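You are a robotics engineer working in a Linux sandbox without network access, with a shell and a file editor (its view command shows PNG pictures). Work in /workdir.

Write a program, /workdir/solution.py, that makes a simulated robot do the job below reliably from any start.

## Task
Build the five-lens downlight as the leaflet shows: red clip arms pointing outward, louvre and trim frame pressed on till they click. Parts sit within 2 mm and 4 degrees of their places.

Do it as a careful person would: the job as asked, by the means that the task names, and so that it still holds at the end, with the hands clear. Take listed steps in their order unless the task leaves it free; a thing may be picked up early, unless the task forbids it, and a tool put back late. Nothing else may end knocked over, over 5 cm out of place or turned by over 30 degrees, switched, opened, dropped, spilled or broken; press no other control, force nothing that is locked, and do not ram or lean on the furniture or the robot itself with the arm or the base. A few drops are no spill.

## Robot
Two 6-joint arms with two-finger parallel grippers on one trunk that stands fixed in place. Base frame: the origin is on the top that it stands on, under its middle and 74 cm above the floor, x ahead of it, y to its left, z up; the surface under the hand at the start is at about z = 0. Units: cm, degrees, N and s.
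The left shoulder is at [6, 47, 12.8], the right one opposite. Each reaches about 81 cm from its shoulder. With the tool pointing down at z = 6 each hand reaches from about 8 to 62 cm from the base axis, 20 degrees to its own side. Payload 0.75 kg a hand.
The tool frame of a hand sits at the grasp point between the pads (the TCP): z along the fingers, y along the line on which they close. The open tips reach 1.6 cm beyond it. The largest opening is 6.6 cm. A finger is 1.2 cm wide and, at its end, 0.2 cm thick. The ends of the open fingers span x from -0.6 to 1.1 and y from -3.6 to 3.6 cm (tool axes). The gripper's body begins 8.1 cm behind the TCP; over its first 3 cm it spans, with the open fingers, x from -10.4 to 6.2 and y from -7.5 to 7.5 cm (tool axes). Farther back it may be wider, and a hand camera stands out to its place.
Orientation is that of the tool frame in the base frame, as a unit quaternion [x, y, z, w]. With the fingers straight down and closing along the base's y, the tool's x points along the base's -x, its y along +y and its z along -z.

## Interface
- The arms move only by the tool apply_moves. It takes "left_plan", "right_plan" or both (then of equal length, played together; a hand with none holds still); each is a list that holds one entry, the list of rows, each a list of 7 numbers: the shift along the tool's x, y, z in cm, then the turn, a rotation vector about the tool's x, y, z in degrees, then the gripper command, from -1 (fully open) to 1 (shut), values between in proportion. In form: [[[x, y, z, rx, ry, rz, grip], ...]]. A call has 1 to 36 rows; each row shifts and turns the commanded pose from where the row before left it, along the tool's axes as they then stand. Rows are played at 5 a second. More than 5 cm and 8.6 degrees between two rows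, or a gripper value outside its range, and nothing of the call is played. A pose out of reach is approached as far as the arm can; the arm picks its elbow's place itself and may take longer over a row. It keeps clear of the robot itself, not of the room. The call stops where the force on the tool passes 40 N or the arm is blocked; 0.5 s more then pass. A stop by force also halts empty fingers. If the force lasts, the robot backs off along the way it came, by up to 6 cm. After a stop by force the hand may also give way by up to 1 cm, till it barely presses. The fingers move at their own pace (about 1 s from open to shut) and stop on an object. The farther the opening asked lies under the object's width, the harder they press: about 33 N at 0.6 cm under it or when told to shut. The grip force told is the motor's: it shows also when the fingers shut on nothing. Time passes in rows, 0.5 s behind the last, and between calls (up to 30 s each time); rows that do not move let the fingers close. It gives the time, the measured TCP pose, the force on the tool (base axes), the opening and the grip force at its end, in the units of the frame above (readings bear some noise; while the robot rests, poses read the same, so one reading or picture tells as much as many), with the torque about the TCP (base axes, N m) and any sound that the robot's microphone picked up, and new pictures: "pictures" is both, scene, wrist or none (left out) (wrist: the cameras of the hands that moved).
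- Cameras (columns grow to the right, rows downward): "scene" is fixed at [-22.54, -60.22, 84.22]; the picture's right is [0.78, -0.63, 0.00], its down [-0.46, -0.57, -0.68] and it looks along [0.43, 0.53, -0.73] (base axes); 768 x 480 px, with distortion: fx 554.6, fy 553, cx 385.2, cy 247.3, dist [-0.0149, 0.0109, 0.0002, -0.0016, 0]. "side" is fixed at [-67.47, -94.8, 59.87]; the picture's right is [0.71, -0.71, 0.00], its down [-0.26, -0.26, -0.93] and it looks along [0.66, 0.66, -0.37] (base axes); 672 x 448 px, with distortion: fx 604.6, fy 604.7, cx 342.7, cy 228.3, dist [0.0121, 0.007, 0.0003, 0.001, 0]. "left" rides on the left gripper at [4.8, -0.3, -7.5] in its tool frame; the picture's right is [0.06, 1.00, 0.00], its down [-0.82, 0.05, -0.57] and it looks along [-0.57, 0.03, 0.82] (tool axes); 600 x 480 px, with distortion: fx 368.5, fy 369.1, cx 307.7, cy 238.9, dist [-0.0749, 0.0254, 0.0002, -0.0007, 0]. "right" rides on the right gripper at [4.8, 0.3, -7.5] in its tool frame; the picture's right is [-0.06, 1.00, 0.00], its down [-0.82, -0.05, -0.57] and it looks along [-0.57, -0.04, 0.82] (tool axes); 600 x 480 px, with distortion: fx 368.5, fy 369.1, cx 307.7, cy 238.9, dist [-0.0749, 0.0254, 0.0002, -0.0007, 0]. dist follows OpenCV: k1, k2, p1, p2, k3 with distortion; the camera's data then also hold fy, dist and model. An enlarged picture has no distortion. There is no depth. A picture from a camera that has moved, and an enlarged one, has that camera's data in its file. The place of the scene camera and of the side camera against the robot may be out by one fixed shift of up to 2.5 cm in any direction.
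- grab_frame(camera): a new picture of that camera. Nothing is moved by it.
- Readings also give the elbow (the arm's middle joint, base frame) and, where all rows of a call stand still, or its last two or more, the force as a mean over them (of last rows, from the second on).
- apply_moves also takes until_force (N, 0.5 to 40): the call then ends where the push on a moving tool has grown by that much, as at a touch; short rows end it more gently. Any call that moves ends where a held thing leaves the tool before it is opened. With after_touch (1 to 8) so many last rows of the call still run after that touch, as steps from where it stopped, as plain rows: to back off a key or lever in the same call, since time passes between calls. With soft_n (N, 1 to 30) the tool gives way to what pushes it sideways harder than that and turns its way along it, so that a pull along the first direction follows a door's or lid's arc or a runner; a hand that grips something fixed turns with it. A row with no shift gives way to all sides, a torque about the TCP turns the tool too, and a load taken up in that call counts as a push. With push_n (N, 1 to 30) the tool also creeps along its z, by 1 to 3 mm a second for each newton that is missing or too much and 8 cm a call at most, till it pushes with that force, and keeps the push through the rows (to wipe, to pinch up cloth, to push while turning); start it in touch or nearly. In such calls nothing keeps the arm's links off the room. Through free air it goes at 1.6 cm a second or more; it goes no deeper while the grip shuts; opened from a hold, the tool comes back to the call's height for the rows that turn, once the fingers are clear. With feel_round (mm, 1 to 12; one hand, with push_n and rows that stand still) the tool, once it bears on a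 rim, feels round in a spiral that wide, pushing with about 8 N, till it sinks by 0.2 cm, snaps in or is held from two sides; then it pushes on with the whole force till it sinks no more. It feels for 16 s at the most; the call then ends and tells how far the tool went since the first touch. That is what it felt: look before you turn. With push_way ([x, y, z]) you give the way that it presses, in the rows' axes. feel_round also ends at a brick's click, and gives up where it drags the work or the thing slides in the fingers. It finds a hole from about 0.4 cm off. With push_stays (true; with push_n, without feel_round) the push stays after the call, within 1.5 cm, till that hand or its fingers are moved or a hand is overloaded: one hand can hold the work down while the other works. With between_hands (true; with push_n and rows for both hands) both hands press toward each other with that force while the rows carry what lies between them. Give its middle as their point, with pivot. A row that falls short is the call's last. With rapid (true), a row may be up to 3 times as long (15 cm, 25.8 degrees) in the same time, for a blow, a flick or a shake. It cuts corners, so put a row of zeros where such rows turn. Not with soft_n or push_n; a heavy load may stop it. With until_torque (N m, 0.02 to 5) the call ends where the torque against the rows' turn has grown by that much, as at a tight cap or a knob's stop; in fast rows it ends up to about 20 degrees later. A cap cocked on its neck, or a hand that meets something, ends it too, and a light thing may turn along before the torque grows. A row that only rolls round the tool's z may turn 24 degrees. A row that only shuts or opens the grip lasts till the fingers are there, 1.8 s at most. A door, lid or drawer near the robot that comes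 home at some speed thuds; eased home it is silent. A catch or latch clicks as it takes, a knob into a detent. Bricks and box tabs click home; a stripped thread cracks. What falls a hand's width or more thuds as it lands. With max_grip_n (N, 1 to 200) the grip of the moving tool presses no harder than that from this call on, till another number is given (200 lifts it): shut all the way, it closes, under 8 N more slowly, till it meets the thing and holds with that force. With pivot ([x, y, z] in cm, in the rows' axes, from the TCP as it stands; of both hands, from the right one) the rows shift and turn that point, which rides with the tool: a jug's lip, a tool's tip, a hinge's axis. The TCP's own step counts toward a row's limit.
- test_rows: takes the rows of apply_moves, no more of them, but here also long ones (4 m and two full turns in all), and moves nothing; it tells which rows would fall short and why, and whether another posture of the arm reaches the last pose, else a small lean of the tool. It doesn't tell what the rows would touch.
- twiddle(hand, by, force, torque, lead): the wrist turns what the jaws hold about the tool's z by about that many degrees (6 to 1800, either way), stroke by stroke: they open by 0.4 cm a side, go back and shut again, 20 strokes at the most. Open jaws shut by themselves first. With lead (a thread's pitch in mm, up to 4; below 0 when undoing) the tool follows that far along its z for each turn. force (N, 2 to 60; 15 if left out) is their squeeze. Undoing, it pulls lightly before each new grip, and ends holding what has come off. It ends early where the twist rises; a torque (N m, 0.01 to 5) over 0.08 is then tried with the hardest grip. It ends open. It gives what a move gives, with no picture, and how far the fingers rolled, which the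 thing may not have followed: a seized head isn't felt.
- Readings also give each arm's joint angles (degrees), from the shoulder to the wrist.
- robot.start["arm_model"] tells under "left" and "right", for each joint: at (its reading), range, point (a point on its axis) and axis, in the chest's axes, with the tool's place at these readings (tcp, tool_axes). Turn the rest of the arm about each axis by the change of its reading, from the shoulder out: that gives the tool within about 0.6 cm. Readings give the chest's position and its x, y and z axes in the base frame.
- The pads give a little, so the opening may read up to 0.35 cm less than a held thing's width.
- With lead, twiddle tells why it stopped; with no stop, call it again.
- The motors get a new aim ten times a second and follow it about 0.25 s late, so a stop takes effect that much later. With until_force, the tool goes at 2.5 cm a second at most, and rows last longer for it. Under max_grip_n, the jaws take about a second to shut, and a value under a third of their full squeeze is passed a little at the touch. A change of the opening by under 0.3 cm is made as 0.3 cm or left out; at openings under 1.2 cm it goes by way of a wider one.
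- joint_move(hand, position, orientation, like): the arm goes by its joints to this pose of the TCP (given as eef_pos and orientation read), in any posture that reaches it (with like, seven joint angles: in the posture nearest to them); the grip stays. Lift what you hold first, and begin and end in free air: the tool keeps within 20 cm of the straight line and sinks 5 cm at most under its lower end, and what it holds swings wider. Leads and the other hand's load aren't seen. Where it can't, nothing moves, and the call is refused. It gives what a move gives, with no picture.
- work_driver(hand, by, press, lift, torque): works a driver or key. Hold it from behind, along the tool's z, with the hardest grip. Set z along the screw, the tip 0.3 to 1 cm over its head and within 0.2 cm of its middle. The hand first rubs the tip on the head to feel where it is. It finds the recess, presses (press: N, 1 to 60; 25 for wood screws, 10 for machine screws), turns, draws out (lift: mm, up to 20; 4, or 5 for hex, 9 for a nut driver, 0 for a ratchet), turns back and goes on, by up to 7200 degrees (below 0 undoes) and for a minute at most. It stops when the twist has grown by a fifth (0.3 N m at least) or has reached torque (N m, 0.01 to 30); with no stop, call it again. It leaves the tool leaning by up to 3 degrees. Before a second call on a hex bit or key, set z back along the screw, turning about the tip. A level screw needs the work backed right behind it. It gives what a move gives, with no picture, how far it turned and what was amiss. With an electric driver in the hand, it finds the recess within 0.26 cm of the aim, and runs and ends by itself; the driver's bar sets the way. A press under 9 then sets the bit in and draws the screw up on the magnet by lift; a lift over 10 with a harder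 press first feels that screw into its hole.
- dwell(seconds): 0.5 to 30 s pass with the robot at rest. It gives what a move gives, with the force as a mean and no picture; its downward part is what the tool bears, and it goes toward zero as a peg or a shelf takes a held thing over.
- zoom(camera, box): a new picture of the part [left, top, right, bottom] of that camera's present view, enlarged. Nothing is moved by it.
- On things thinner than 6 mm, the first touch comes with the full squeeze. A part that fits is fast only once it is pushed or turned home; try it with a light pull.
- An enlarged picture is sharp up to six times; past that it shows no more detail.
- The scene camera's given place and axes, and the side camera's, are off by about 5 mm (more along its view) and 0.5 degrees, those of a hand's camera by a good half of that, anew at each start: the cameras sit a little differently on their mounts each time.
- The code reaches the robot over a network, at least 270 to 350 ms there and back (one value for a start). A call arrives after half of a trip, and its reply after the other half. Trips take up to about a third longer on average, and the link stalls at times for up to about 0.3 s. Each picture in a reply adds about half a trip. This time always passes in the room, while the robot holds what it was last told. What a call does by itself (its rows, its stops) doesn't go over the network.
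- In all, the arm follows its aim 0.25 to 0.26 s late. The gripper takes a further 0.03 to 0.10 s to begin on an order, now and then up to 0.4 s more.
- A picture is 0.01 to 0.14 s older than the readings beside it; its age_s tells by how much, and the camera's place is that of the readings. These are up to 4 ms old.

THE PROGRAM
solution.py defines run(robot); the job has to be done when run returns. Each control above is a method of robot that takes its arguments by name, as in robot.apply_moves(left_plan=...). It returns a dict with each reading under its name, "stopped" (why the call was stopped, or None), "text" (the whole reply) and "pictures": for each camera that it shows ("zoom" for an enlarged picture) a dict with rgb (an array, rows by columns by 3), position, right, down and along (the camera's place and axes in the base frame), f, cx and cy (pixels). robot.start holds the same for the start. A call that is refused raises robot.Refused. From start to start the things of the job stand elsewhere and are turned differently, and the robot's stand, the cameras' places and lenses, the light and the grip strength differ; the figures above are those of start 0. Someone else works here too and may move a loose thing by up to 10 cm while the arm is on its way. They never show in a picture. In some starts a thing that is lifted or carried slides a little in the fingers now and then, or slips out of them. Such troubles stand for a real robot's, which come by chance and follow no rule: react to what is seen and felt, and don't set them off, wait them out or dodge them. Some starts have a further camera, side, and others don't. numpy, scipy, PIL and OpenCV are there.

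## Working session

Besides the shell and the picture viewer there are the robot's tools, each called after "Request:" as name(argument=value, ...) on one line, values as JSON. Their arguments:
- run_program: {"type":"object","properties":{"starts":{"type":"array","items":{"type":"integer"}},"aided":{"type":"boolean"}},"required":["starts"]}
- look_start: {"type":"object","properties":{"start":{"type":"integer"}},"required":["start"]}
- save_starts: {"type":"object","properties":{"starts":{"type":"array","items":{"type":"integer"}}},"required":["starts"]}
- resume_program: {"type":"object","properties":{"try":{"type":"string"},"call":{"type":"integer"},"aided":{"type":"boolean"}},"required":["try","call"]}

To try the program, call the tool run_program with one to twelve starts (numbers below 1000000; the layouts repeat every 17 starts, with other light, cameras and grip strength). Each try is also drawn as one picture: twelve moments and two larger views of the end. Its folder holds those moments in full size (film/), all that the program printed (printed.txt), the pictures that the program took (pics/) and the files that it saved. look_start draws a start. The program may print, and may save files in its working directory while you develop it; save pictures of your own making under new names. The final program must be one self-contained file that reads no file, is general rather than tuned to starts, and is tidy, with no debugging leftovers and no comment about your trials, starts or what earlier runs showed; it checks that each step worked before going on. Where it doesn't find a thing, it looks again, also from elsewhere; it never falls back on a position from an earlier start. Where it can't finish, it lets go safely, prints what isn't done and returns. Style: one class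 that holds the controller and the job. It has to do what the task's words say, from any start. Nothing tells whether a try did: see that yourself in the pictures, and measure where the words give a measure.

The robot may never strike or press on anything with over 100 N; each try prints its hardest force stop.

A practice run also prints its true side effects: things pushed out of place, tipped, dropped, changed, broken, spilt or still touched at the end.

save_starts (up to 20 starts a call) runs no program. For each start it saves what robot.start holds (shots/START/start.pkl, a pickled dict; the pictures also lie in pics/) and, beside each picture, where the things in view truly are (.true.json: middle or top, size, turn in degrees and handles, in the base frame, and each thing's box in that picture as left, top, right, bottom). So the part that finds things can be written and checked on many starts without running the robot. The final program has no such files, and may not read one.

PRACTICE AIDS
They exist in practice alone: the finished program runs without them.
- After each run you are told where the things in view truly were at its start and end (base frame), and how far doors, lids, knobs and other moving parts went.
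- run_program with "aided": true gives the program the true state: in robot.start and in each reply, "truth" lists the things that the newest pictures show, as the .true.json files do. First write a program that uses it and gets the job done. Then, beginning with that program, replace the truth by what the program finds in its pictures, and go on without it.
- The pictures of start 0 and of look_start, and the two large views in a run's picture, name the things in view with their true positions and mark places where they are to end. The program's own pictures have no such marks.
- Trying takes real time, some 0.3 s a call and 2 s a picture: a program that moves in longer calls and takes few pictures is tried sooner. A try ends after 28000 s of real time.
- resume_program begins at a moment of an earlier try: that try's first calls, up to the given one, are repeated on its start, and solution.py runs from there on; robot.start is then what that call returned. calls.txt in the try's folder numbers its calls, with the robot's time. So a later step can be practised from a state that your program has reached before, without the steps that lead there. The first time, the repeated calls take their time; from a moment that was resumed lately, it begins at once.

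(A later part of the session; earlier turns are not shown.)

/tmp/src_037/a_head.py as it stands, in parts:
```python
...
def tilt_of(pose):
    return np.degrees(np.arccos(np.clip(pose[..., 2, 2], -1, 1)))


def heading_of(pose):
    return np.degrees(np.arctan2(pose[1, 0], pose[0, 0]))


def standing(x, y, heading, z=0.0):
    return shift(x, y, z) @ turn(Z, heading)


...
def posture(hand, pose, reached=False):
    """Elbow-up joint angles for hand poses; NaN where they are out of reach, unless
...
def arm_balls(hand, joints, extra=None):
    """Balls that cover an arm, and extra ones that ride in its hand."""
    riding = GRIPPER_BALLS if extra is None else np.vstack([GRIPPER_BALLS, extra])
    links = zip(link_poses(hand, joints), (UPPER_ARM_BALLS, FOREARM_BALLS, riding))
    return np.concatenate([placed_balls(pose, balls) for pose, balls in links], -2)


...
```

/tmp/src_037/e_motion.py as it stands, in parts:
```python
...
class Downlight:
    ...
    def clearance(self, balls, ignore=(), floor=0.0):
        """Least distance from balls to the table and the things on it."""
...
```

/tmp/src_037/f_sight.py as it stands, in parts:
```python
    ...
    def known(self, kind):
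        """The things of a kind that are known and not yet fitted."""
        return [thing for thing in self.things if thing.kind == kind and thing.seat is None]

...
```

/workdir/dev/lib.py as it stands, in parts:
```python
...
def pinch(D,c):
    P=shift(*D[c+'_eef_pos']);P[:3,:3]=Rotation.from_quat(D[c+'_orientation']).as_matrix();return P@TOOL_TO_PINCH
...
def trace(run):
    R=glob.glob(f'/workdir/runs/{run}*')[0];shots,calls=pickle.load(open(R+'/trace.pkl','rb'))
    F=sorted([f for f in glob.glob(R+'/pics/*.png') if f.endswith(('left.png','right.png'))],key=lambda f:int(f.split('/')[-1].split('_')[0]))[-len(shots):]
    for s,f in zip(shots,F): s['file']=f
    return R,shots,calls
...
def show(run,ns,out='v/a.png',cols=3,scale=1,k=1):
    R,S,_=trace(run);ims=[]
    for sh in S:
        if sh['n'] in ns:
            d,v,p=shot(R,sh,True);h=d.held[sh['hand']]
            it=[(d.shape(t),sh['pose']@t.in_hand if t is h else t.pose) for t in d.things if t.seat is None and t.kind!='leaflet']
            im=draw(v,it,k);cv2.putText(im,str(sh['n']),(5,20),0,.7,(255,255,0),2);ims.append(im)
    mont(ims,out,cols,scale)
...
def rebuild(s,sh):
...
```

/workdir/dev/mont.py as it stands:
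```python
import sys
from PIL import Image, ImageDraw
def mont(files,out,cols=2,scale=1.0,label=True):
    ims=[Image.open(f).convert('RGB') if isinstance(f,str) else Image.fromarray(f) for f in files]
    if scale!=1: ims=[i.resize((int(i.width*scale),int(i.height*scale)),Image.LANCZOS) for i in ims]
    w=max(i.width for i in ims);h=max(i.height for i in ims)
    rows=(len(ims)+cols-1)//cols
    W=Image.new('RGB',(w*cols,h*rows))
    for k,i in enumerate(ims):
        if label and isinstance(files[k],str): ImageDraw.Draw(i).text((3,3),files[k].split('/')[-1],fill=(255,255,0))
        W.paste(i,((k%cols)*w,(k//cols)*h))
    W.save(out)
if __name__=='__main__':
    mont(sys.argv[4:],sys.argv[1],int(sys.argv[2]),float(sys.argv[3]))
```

View /workdir/runs/037_start85/film.png

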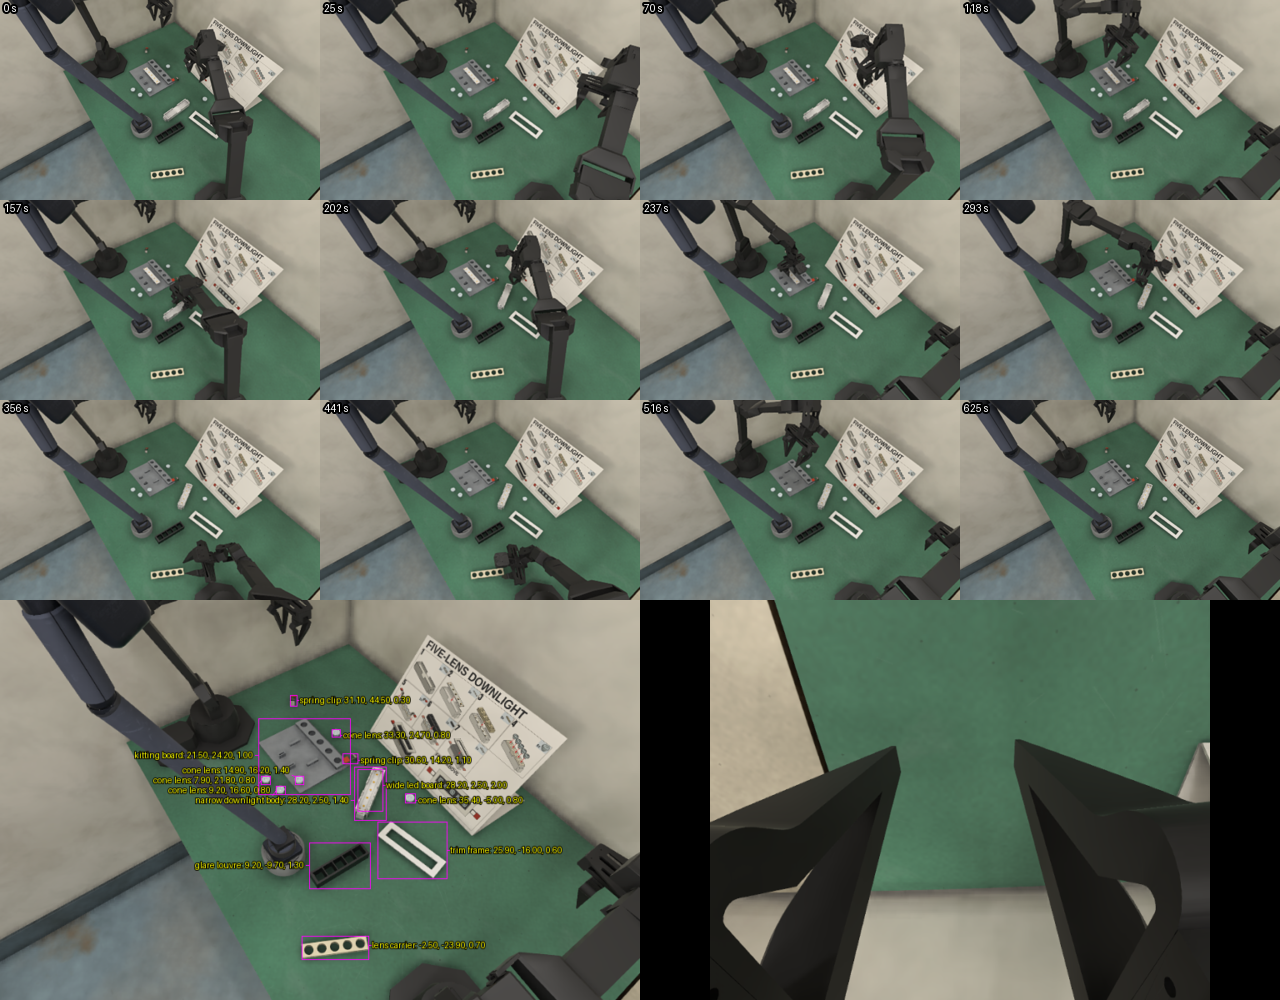

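```bash
cd /workdir && cat > /tmp/w8.py <<'E'
exec(open('/workdir/dev/lib.py').read())
R,S,C=trace('037_start83')
A={n:(o,a) for n,k,o,a in C}
sh=[x for x in S if x['n']==324][0];d=rebuild(83,sh);leaf=d.known('leaflet')[0];d.things=[leaf]
q0,q1=A[324][1]['left'],A[326][1]['left'];print(q0,q1,posture('left',sh['pose']),posture('left',pinch(A[324][0],'left')))
for nm,p in(('est',leaf.pose),('true',standing(44.9,-5.94,5))):
    leaf.pose=p
    for lab,(a,b) in (('326',(q0,q1)),('304',(A[302][1]['left'],A[304][1]['left']))):
        Q=np.linspace(a,b,15);B=arm_balls('left',Q);print(nm,lab,d.clearance(B,floor=-9))
print(A[326][0]['time_s']-A[324][0]['time_s'])
R,S,C=trace('037_start85')
for n,k,o,a in C:
    if n in(136,137,138,169,184,213,214,266,284,285) and 'right_eef_pos' in o: print(n,pinch(o,'right')[:3,3],round(tilt_of(pinch(o,'right'))),round(heading_of(pinch(o,'right'))),o['right_joint angles'],a['right'],o['right_wrist_force'])
show('037_start85',[128,137,277,279],cols=2,scale=.8)
E
python3 /tmp/w8.py; grep -h "fetch carrier\|^[0-9]* [0-9]*s grasp" runs/032_start68/log.txt runs/030_start51/log.txt runs/02*_start34/log.txt 2>/dev/null| grep -A1 "fetch carrier"
```

```text
[-26.48  29.27 -15.13 -10.98  75.25 100.52] [-26.48  29.27 -15.13 -10.98  75.25 100.52] [-26.3   30.84 -14.14 -10.8   75.19 100.62] [-26.3   30.49 -13.78 -15.49  75.13 104.09]
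est 326 [2.53 2.53 2.53 2.53 2.53 2.53 2.53 2.53 2.53 2.53 2.53 2.53 2.53 2.53 2.53]
est 304 [14.71 14.71 14.71 14.71 14.71 14.71 14.71 14.71 14.71 14.71 14.71 14.71 14.71 14.71 14.71]
true 326 [1.72 1.72 1.72 1.72 1.72 1.72 1.72 1.72 1.72 1.72 1.72 1.72 1.72 1.72 1.72]
true 304 [13.62 13.62 13.62 13.62 13.62 13.62 13.62 13.62 13.62 13.62 13.62 13.62 13.62 13.62 13.62]
5.399999999999977
136 [  3.91 -27.63   2.72] 29 -28 [64.8, -17.7, 0.0, 153.2, 36.9, 53.7, -113.4] [  64.69  -18.51   62.49   39.33   52.54 -112.23] [-1.2, 0.6, -5.4]
137 [  3.92 -27.61   2.74] 29 -28 [64.8, -17.7, 0.0, 153.1, 36.9, 53.7, -113.4] [  64.23  -18.7    62.52   39.22   52.81 -111.92] [-0.7, 1.0, -4.7]
138 [  3.25 -27.53   1.39] 29 -27 [67.1, -15.0, 0.0, 154.5, 39.3, 49.5, -114.8] [  64.23  -18.7    62.52   39.22   52.81 -111.92] [1.2, 1.2, 4.3]
169 [  3.18 -27.52   1.35] 29 -27 [67.2, -14.7, 0.0, 154.4, 39.5, 49.6, -115.2] [  64.85  -18.8    63.39   39.48   52.99 -113.69] [2.2, -0.5, 4.7]
184 [  3.13 -27.45   1.52] 29 -26 [67.9, -16.2, 0.0, 154.9, 39.3, 48.9, -114.6] [  65.43  -19.89   63.7    39.9    51.15 -114.2 ] [1.9, 0.7, 3.3]
213 [  2.62 -27.01   0.46] 29 -27 [69.3, -12.4, 0.0, 155.1, 42.6, 46.0, -117.0] [  69.46  -12.84   64.35   45.57   44.93 -118.1 ] [1.4, 6.2, -3.7]
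214 [  2.49 -27.11   0.36] 29 -28 [69.6, -12.4, 0.0, 155.4, 42.7, 45.8, -116.3] [  69.35  -12.95   65.42   45.51   45.09 -117.89] [1.8, 0.0, 1.3]
266 [  2.65 -27.18   0.52] 29 -28 [69.0, -12.6, 0.0, 155.1, 42.1, 46.5, -116.2] [  68.61  -14.03   65.09   44.38   45.5  -116.67] [1.7, 1.4, 3.0]
284 [ -3.06 -24.26   0.46] 50 -28 [69.9, 1.4, 0.0, 157.6, 75.7, 52.2, -150.0] [  70.28    0.54   67.98   78.26   51.02 -150.94] [8.6, -19.2, 21.1]
285 [ -3.09 -24.19   0.48] 50 -28 [69.9, 1.6, 0.0, 157.5, 75.9, 52.3, -150.3] [  71.35    1.74   66.91   78.84   50.47 -151.16] [-0.9, 0.7, 1.5]
136 318s fetch carrier right 49.9 [ -3.08 -23.3   -0.42]
155 361s fetch carrier right 70.7 [ -2.49 -23.61  -0.01]
170 401s grasp [ -5.49   0.14   0.41  15.34 -39.74   5.58]
199 453s fetch carrier right 102.7 [ -2.5  -23.63  -0.  ]
209 478s grasp [ 4.25  0.    0.35  0.   30.    0.  ]
238 542s fetch carrier right 0.8 [ 34.   -15.07  -0.07]
245 551s grasp [0.   0.   0.28 0.   0.   0.  ]
--
125 291s fetch carrier right 49.7 [ -2.77 -23.77  -0.12]
144 333s fetch carrier right 70.3 [ -2.39 -23.57  -0.02]
156 363s grasp [ 4.25  0.    0.35  0.   30.    0.  ]
195 442s fetch carrier right 0.7 [ 33.99 -18.13  -0.06]
202 452s grasp [0.   0.   0.28 0.   0.   0.  ]
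```

View /workdir/v/a.png

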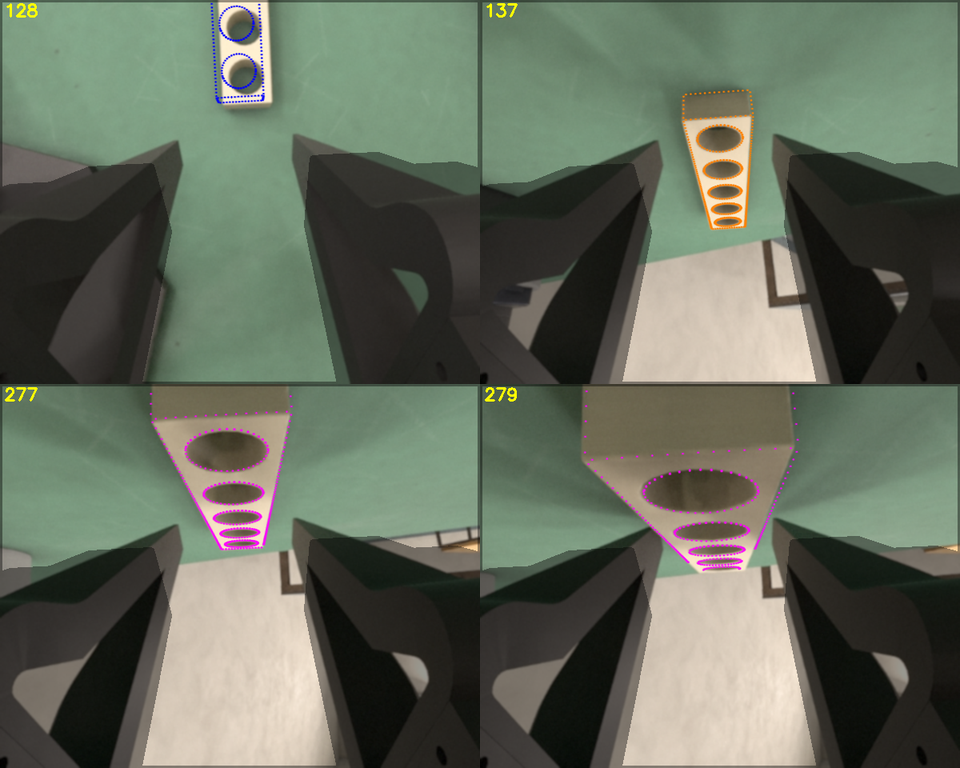

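```bash
cd /workdir; wc -l dev/src/*.py; cat dev/src/a_head.py dev/src/b_shapes.py
```

```text
   173 dev/src/a_head.py
   266 dev/src/b_shapes.py
   195 dev/src/c_vision.py
   199 dev/src/d_search.py
   291 dev/src/e_motion.py
   306 dev/src/f_sight.py
   145 dev/src/g_plan.py
   532 dev/src/h_job.py
  2107 total
"""Assemble the five-lens downlight with two arms and their hand cameras.

Lengths are in cm, angles in degrees, and poses are 4 x 4 matrices in the base
frame.  A hand's pose is that of its pinch frame: the origin lies between the
very ends of the fingers, z points up to the wrist and x towards the camera.
A part's frame has x along its length and z up, as it stands in the product.
"""
import re
from contextlib import suppress
from dataclasses import dataclass
from functools import lru_cache
from itertools import product
from types import SimpleNamespace

import cv2
import numpy as np
from numpy.linalg import inv, norm
from scipy.linalg import null_space
from scipy.spatial import ConvexHull
from scipy.spatial.transform import Rotation

X, Y, Z = 0, 1, 2
HANDS = ("left", "right")


# ---------------------------------------------------------------- rigid motions

def shift(x=0.0, y=0.0, z=0.0):
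    pose = np.eye(4)
    pose[:3, 3] = x, y, z
    return pose


def turn(axis, degrees):
    """A turn about X, Y or Z, or a stack of them for an array of angles."""
    angle = np.radians(degrees)
    pose = np.tile(np.eye(4), np.shape(angle) + (1, 1))
    i, j = (axis + 1) % 3, (axis + 2) % 3
    pose[..., i, i] = pose[..., j, j] = np.cos(angle)
    pose[..., j, i] = np.sin(angle)
    pose[..., i, j] = -np.sin(angle)
    return pose


def moved(pose, step):
    """The pose after a shift and a turn about its origin, both in base axes."""
    result = shift(*(pose[:3, 3] + step[:3]))
    result[:3, :3] = Rotation.from_rotvec(step[3:], degrees=True).as_matrix() @ pose[:3, :3]
    return result


def between(start, end):
    """The step for which moved(start, step) is end."""
    rotation = Rotation.from_matrix(end[:3, :3] @ start[:3, :3].T)
    return np.r_[end[:3, 3] - start[:3, 3], rotation.as_rotvec(degrees=True)]


def seen_from(frame, pose):
    """The step from frame to pose, in the frame's own axes."""
    return between(np.eye(4), inv(frame) @ pose)


def carry(pose, points):
    """Points of a frame (or of a stack of frames) in the outer frame."""
    return points @ np.swapaxes(pose[..., :3, :3], -1, -2) + pose[..., None, :3, 3]


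def tilt_of(pose):
    return np.degrees(np.arccos(np.clip(pose[..., 2, 2], -1, 1)))


def heading_of(pose):
    return np.degrees(np.arctan2(pose[1, 0], pose[0, 0]))


def standing(x, y, heading, z=0.0):
    return shift(x, y, z) @ turn(Z, heading)


# ------------------------------------------------------------------------- arms

SHOULDER = {"left": (6.0, 47.0, 12.8), "right": (6.0, -47.0, 12.8)}
ELBOW = (6.0, 0.0, 30.0)
FOREARM = 30.0
TOOL_TO_PINCH = shift(0.365, 0, 1.65) @ turn(X, 180)
WRIST_TO_PINCH = shift(19.97) @ turn(Y, 90) @ TOOL_TO_PINCH
# Turned further inwards than this, the waist brings the arm against its own foot.
JOINT_LOW = {"left": [-75, -60, -68, -150, 12, -171], "right": [-48, -60, -68, -150, 12, -171]}
JOINT_HIGH = {"left": [48, 68, 84, 150, 123, 171], "right": [75, 68, 84, 150, 123, 171]}
DEAD_BAND = np.array([0.33, 0.7, 0.5, 0.1, 0.1, 0.3])  # lost to friction, each way
STIFFNESS = np.array([43.0, 265.0, 227.0, 10.0, 37.0, 10.0])  # N m per radian
FULL_GAP = 6.6

# Balls (x, y, z, radius) that cover the links, each in its link's frame.
UPPER_ARM_BALLS = np.array([[0, 0, z, 4.5] for z in (10, 16, 22)]
                           + [[x, y, 30, 3.2] for x in (0.5, 6) for y in (-2.5, 2.5)])
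FOREARM_BALLS = np.array([[x, 0, 0, 4.0] for x in (5, 10, 15, 20, 25, 30)])
GRIPPER_BALLS = np.array(
    [[-0.4, y, 12.0, 2.7] for y in (-5, -2, 2, 5)]
    + [[x, y, 12.2, 2.7] for x in (-4.5, -8.2) for y in (-1.5, 1.5)]
    + [[4.0, 0, 11.0, 2.2], [-0.4, 0, 16.5, 3.5], [-5.0, 0, 16.0, 3.0]])


def link_poses(hand, joints):
    """Poses of upper arm, forearm and hand for one posture or a stack of them."""
    q = np.moveaxis(joints, -1, 0)
    upper = shift(*SHOULDER[hand]) @ turn(Z, q[0]) @ turn(Y, q[1])
    fore = upper @ shift(*ELBOW) @ turn(Y, q[2])
    wrist = fore @ shift(FOREARM) @ turn(X, q[3]) @ turn(Y, q[4]) @ turn(X, q[5])
    return upper, fore, wrist @ WRIST_TO_PINCH


def hand_pose(hand, joints):
    return link_poses(hand, joints)[2]


def posture(hand, pose, reached=False):
    """Elbow-up joint angles for hand poses; NaN where they are out of reach, unless
    the arm is known to have reached them."""
    wrist = pose @ inv(WRIST_TO_PINCH)
    x, y, z = np.moveaxis(wrist[..., :3, 3] - SHOULDER[hand], -1, 0)
    out, upper = np.hypot(x, y), norm(ELBOW)
    span = np.hypot(out, z)
    cosine = (upper ** 2 + span ** 2 - FOREARM ** 2) / (2 * upper * span)
    rise = np.arctan2(z, out) + np.arccos(np.where(cosine < 1, cosine, 1 if reached else np.nan))
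    waist = np.degrees(np.arctan2(y, x))
    shoulder = np.degrees(np.arctan2(ELBOW[2], ELBOW[0]) - rise)
    dip = -np.degrees(np.arctan2(z - upper * np.sin(rise), out - upper * np.cos(rise)))
    m = turn(Y, -dip) @ turn(Z, -waist) @ wrist
    angles = [np.arctan2(m[..., 1, 0], -m[..., 2, 0]), np.arccos(np.clip(m[..., 0, 0], -1, 1)),
              np.arctan2(m[..., 0, 1], m[..., 0, 2])]
    return np.stack([waist, shoulder, dip - shoulder, *np.degrees(angles)], -1)


def joint_room(hand, joints):
    """Degrees left to the nearest joint limit; negative beyond it or out of reach."""
    room = np.minimum(joints - JOINT_LOW[hand], JOINT_HIGH[hand] - joints).min(-1)
    return np.nan_to_num(room, nan=-1.0)


def jacobian(hand, joints):
    """The hand's step for one degree of each joint."""
    poses = hand_pose(hand, joints + np.vstack([np.zeros(6), np.eye(6) * 1e-3]))
    return np.array([between(poses[0], pose) for pose in poses[1:]]).T * 1e3


def placed_balls(pose, balls):
    centres = carry(pose, balls[:, :3])
    return np.concatenate([centres, np.broadcast_to(balls[:, 3:], centres[..., :1].shape)], -1)


def arm_balls(hand, joints, extra=None):
    """Balls that cover an arm, and extra ones that ride in its hand."""
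    riding = GRIPPER_BALLS if extra is None else np.vstack([GRIPPER_BALLS, extra])
    links = zip(link_poses(hand, joints), (UPPER_ARM_BALLS, FOREARM_BALLS, riding))
    return np.concatenate([placed_balls(pose, balls) for pose, balls in links], -2)


def finger_corners(gap, side, low, high):
    """Corners of a stretch of a finger, which widens towards the wrist."""
    return np.array([[x, side * (gap / 2 + y), z] for z in (low, high)
                     for x in (-0.505 - 0.164 * z, 0.505 + 0.229 * z)
                     for y in (0, 0.15 + 0.327 * z)])


def finger_balls(gap):
    """Small balls that line both fingers."""
    balls = []
    for side, z in product((1, -1), (0.1, 0.5, 1.0, 1.7, 2.6, 4.0, 6.0, 8.0)):
        radius = min(0.08 + 0.165 * z, 1.0)
        for x in np.linspace(radius - 0.505 - 0.164 * z, 0.505 + 0.229 * z - radius, 3):
            balls.append([x, side * (gap / 2 + radius), z, radius])
    return np.array(balls)


# ----------------------------------------------------------------------- shapes

WHITE, BLACK, BEIGE, YELLOW, RED, STEEL, SHADE, GREY, GREEN, DARK, GLASS = range(11)
PALETTE = np.array([[235, 232, 225], [84, 82, 82], [225, 205, 155], [240, 180, 40], [225, 65, 45],
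                    [92, 88, 80], [95, 95, 85], [140, 138, 140], [74, 110, 87], [30, 30, 30],
                    [170, 172, 172]], float)
PITCH = 2.7
STATIONS = PITCH * np.arange(-2, 3)
SIDES = (1, -1)


def box(x0, x1, y0, y1, z0, z1):
    return np.array(list(product((x0, x1), (y0, y1), (z0, z1))), float)


def cone(bottom_radius, top_radius, z0, z1, x=0.0, facets=20):
    angle = np.arange(facets) * 2 * np.pi / facets
    circle = np.c_[np.cos(angle), np.sin(angle), 0 * angle] * 2 / (1 + np.cos(np.pi / facets))
    return np.vstack([circle * bottom_radius + [x, 0, z0], circle * top_radius + [x, 0, z1]])


def walls(outer, inner, z0, z1):
    """Four boxes that frame an opening; outer and inner are half length and half width."""
    (x, y), (a, b) = outer, inner
    return ([box(-x, x, s * b, s * y, z0, z1) for s in SIDES]
            + [box(s * a, s * x, -b, b, z0, z1) for s in SIDES])


def painted(colour, solids):
    return [(corners, colour) for corners in solids]


def body_solids():
    solids = [box(-7.2, 7.2, -1.7, 1.7, 0, 1.77)]
    for end in SIDES:
        solids.append(box(end * 7.02, end * 7.2, -1.7, 1.7, 1.77, 2.8))
        solids += [box(end * 1.3, end * 7.02, s * 1.52, s * 1.7, 1.77, 2.8) for s in SIDES]
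        solids += [wall + [end * 7.65, 0, 0] for wall in walls((0.45, 1.03), (0.16, 0.74), 0, 2.06)]
    return painted(WHITE, solids)


def board_solids():
    diodes = [cone(0.28, 0.28, 0.16, 0.29, x, 10) for x in STATIONS]
    return painted(WHITE, [box(-6.8, 6.8, -1.3, 1.3, 0, 0.16)]) + painted(YELLOW, diodes)


def carrier_solids():
    holes = [cone(0.975, 0.975, 1.29, 1.303, x) for x in STATIONS]
    return painted(BEIGE, [box(-6.85, 6.85, -1.35, 1.35, 0, 1.3)]) + painted(SHADE, holes)


def lens_solids():
    return painted(GLASS, [cone(1.19, 1.18, 0.98, 1.6), cone(0.47, 0.95, 0, 0.98)])


def clip_solids():
    arm = shift(z=0.38) @ turn(Y, -5)
    sleeve = np.vstack([box(1.91, 3.51, -0.85, 0.85, -0.09, 0.09),
                        box(1.99, 3.43, -0.77, 0.77, -0.18, 0.18)])
    wires = [carry(arm, box(0.2, 1.91, s * 0.57, s * 0.72, -0.075, 0.075)) for s in SIDES]
    coil = carry(turn(X, 90), cone(0.48, 0.48, -0.8, 0.8, facets=14))
    blade = box(-0.38, -0.18, -0.7, 0.7, -1.82, -0.38)
    return painted(RED, [carry(arm, sleeve)]) + painted(STEEL, [coil, blade] + wires)


def louvre_solids():
    def ribs(opening, z):
        """The sides and cross pieces between the five funnels, cut at a height."""
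        ends = np.r_[-7.2, (STATIONS[:, None] + [-opening, opening]).ravel(), 7.2].reshape(-1, 2)
        return ([box(-7.2, 7.2, s * opening, s * 1.7, z, z) for s in SIDES]
                + [box(*span, -opening, opening, z, z) for span in ends])

    funnels = [np.vstack(cuts) for cuts in zip(ribs(0.895, 1.2), ribs(1.245, 2.6))]
    return painted(BLACK, walls((7.2, 1.7), (6.9, 1.4), 0, 1.2) + funnels)


def trim_solids():
    return painted(WHITE, walls((8.15, 2.7), (6.65, 1.25), 0.92, 1.2)
                   + walls((7.45, 1.95), (7.25, 1.75), 0, 0.92))


def kit_solids():
    solids = [box(-11, 11, -8.5, 8.5, 0, 0.6), box(-10.3, 10.3, 4.0, 7.65, 0.6, 1.7)]
    solids += [box(s * 1.9, s * 2.8, -6.6, -4.5, 0.6, 1.9) for s in SIDES]
    solids += [box(s * 4.1, s * 4.9, -1.9, 1.9, 0.6, 1.5) for s in SIDES]
    holes = [cone(1.0, 1.0, 1.69, 1.703, x, 14) + [0, 5.83, 0] for x in 4.22 * np.arange(-2, 3)]
    return painted(GREY, solids) + painted(SHADE, holes)


def leaflet_solids():
    return painted(WHITE, [carry(turn(Y, 27.2), box(0, 0.1, -21, 21, 0, 29.7))])


SOLIDS = {"body": body_solids, "board": board_solids, "carrier": carrier_solids,
          "lens": lens_solids, "clip": clip_solids, "louvre": louvre_solids,
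          "trim": trim_solids, "kit": kit_solids, "leaflet": leaflet_solids}
# A part that is dropped may roll over by these angles.  It then counts as a kind of its own.
TOPPLED = {"toppled body": 90, "toppled carrier": 90, "toppled louvre": 90,
           "overturned body": 180, "overturned louvre": 180}


def upright(kind):
    return kind.split()[-1]


def make_shape(solids, spacing=0.2, stations=False):
    """Faces of convex solids for ray casting, and points along their edges."""
    planes, colours, owners, marks = [], [], [], []
    for number, (corners, colour) in enumerate(solids):
        hull = ConvexHull(corners)
        _, first, face = np.unique(hull.equations.round(5) + 0.0, axis=0,
                                   return_index=True, return_inverse=True)
        planes.append(hull.equations[first])
        colours += [colour] * len(first)
        owners += [number] * len(first)
        for i, k in product(range(len(hull.simplices)), range(3)):
            j = hull.neighbors[i, k]
            if j > i and face[i] != face[j]:
                a, b = corners[np.delete(hull.simplices[i], k)]
                count = max(1, round(norm(b - a) / spacing))
                sides = np.r_[(b - a) / norm(b - a), hull.equations[i, :3], hull.equations[j, :3]]
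                marks += [np.r_[a + (b - a) * (n + 0.5) / count, sides] for n in range(count)]
    marks, owners = np.array(marks), np.array(owners)
    corners = np.vstack([corners for corners, _ in solids])
    return SimpleNamespace(
        solids=solids, planes=np.vstack(planes), colours=np.array(colours), owners=owners, corners=corners,
        points=marks[:, :3], tangents=marks[:, 3:6], normals=(marks[:, 6:9], marks[:, 9:]),
        low=corners.min(0), high=corners.max(0), stations=stations)


@lru_cache
def shape_of(kind):
    if kind in TOPPLED:
        shape = shape_of(upright(kind))
        lying = resting(upright(kind), turn(X, TOPPLED[kind]) @ shift(z=-shape.high[Z] / 2))
        return make_shape([(carry(lying, corners), colour) for corners, colour in shape.solids])
    spacing = {"lens": 0.1, "clip": 0.07, "kit": 0.5, "leaflet": 1.0}.get(kind, 0.2)
    return make_shape(SOLIDS[kind](), spacing, kind in ("board", "carrier", "louvre"))


def assembled(parts):
    """The shape of the body with parts in their seats."""
    added = [(carry(part.seat, corners), colour) for part in parts for corners, colour in shape_of(part.kind).solids]
    return make_shape(shape_of("body").solids + added, 0.15, bool(parts))


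def finger_shape(gap, spacing):
    return make_shape(painted(DARK, [finger_corners(gap, side, 0, 4) for side in SIDES]), spacing)


def cast(shape, pose, origin, rays):
    """Where rays first meet a shape, in ray lengths, and the faces that they meet."""
    planes = shape.planes @ inv(pose)
    above = planes @ np.r_[origin, 1] + 1e-9
    order = np.lexsort((above < 0, shape.owners))  # solid by solid, the front faces first
    nearness = np.float32(planes[order, :3] / -above[order, None]) @ np.float32(rays.T)
    ends = np.cumsum(np.bincount(2 * shape.owners + (above < 0)))
    best, faces = np.full(len(rays), 1e-9, np.float32), np.zeros(len(rays), int)
    for front, back, end in zip([0, *ends[1::2]], ends[::2], ends[1::2]):
        if back > front:
            entry = nearness[front:back].min(0)
            hit = np.flatnonzero(entry > np.maximum(nearness[back:end].max(0), best))
            best[hit], faces[hit] = entry[hit], front + nearness[front:back, hit].argmin(0)
    return np.where(best > 1e-8, 1 / best, np.inf), order[faces]


# The seats of the parts in the body's frame, in the leaflet's order.
SEATS = {"board": [shift(z=1.8)], "carrier": [shift(z=1.98)],
         "lens": [shift(x, 0, 2.32) for x in STATIONS],
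         "clip": [turn(Z, angle) @ shift(7.95, 0, 2.6) for angle in (0, 180)],
         "louvre": [shift(z=2.8)], "trim": [shift(z=4.48)]}
ENTRY = {"board": 1.08, "carrier": 0.92, "lens": 1.03, "clip": 1.32, "louvre": 0.95, "trim": 0.92}
CARRIER_TOP = 3.28
SMALL = ("lens", "clip")
PRESSED = {"louvre": 2.75, "trim": 3.0}  # the opening at which the fingertips bear on the rim
WIDTH = {"body": 3.4, "board": 2.6, "carrier": 2.7, "lens": 2.4, "clip": 1.6, "louvre": 3.4, "trim": 5.4}
# The point of a part that the pads close on (x, z), and how far the fingertips reach past it.
PINCH = {"body": (0, 1.15, 0.6), "board": (0, 0.08, 0.5), "carrier": (0, 0.78, 0.5),
         "lens": (0, 1.31, 0.52), "clip": (0.12, 0, 0.45), "louvre": (0, 1.6, 0.7), "trim": (0, 1.06, 0.8)}
# How the hand may lean along a part for the fingers to stay clear as it is fitted.
LEAN = {"body": (-60, 60), "board": (-15, 15), "carrier": (-15, 15), "lens": (-30, 30),
        "clip": (-5, 25), "louvre": (-10, 10), "trim": (-10, 10)}


def resting(kind, attitude):
    """A part's pose when it lies on level ground in that attitude."""
    return shift(z=-carry(attitude, shape_of(kind).corners)[:, 2].min()) @ attitude


WIDTH.update({kind: 2 * shape_of(kind).high[Y] for kind in TOPPLED})
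PINCH.update({kind: (0, shape_of(kind).high[Z] - 0.3, 0.9) for kind in TOPPLED})


def on_stands(kind, pose):
    """Whether this is the LED board, lying on the two stands of the kitting board."""
    return kind == "board" and 1.0 < pose[2, 3] < 2.2 and tilt_of(pose) < 5


@lru_cache
def bounds_of(kind):
    """Convex hulls, as planes, that together enclose a thing."""
    shape = shape_of(kind)
    groups = [box(*np.c_[shape.low, shape.high].ravel())]
    if kind == "kit":
        groups = [corners for corners, colour in shape.solids if colour == GREY]
    elif kind == "leaflet":
        groups = [np.vstack([shape.corners, box(19, 19.3, -21, 21, 0, 0.1)])]
    return [np.unique(ConvexHull(corners).equations.round(5), axis=0) for corners in groups]


@lru_cache
def part_balls(kind):
    """A row of balls that covers a part."""
    shape = shape_of(kind)
    _, y, z = (shape.low + shape.high) / 2
    radius = norm((shape.high - shape.low)[1:]) / 2
    ends = shape.low[0] + radius / 2, shape.high[0] - radius / 2
    return np.array([[x, y, z, radius] for x in np.linspace(*ends, 7)])


def symmetries(kind, seated=False):
    """Turns that leave a part as it is; in its seat, those that leave room for the fingers."""
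    if kind == "lens":
        return turn(Z, np.array([0, 20, -20, 180, 200, 160]) if seated else np.arange(0, 360, 15))
    return turn(Z, np.array([0] if kind == "clip" or kind in TOPPLED else [0, 180]))


@lru_cache
def grasps(kind):
    """Hand poses in a part's frame, and how awkward each is."""
    x, z, depth = PINCH[kind]
    slides = (0,) if kind in SMALL else (0, 2.5, -2.5, 4.5, -4.5, 5.8, -5.8)[kind == "toppled body":]
    leans = range(-75, 61, 5) if kind == "clip" else range(-60, 61, 10)
    flips = (0,) if len(symmetries(kind)) > 1 else (0, 180)
    square = product(slides, leans, flips, (0,), (depth, 0.1) if kind == "board" else (depth,))
    rolled = product(slides[:1] + slides[-2:], range(-60, 61, 20), flips, (-32, -24, -16, 16, 24, 32), (depth,))
    poses, costs = [], []
    for slide, lean, flip, roll, past in dict.fromkeys([*square, *rolled]):
        poses.append(shift(x + slide, 0, z) @ turn(Y, lean) @ turn(X, roll) @ turn(Z, flip) @ shift(z=-past))
        costs.append(abs(slide) / 2 + abs(lean) / (4 if kind in PRESSED else 10) + flip / 90
                     + abs(roll) + 20 * (depth - past))
    return np.array(poses), np.array(costs)


def squared(kind, in_hand):
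    """A part's pose in the hand once the pads have turned it square and centred it."""
    pivot = shift(z=PINCH[kind][2])
    pose = pivot.copy()
    pose[:3, :3] = Rotation.align_vectors([0, np.sign(in_hand[Y, Y]), 0], in_hand[:3, Y])[0].as_matrix()
    pose = pose @ inv(pivot) @ in_hand
    pose[Y, 3] = 0.0
    return pose


def suits(kind, grasp, spare=0.0):
    """Whether a part can be fitted with that grasp; spare widens the limits."""
    x, z, depth = PINCH[kind]
    pinched = (grasp @ shift(z=depth))[..., :3, 3] - [x, 0, z]
    lean = np.degrees(np.arctan2(grasp[..., 0, 2], grasp[..., 2, 2]))
    low, high = LEAN[kind]
    return ((np.abs(pinched[..., 0]) < 0.01 + (0.3 if kind in SMALL else 0.6) * spare)
            & (pinched[..., 2] > -0.01 - 0.45 * spare) & (pinched[..., 2] < depth - 0.05)
            & (norm(grasp[..., ::2, Y], axis=-1) < 0.01 + 0.12 * spare)
            & (lean > low - 0.1 - 7 * spare) & (lean < high + 0.1 + 7 * spare))
```

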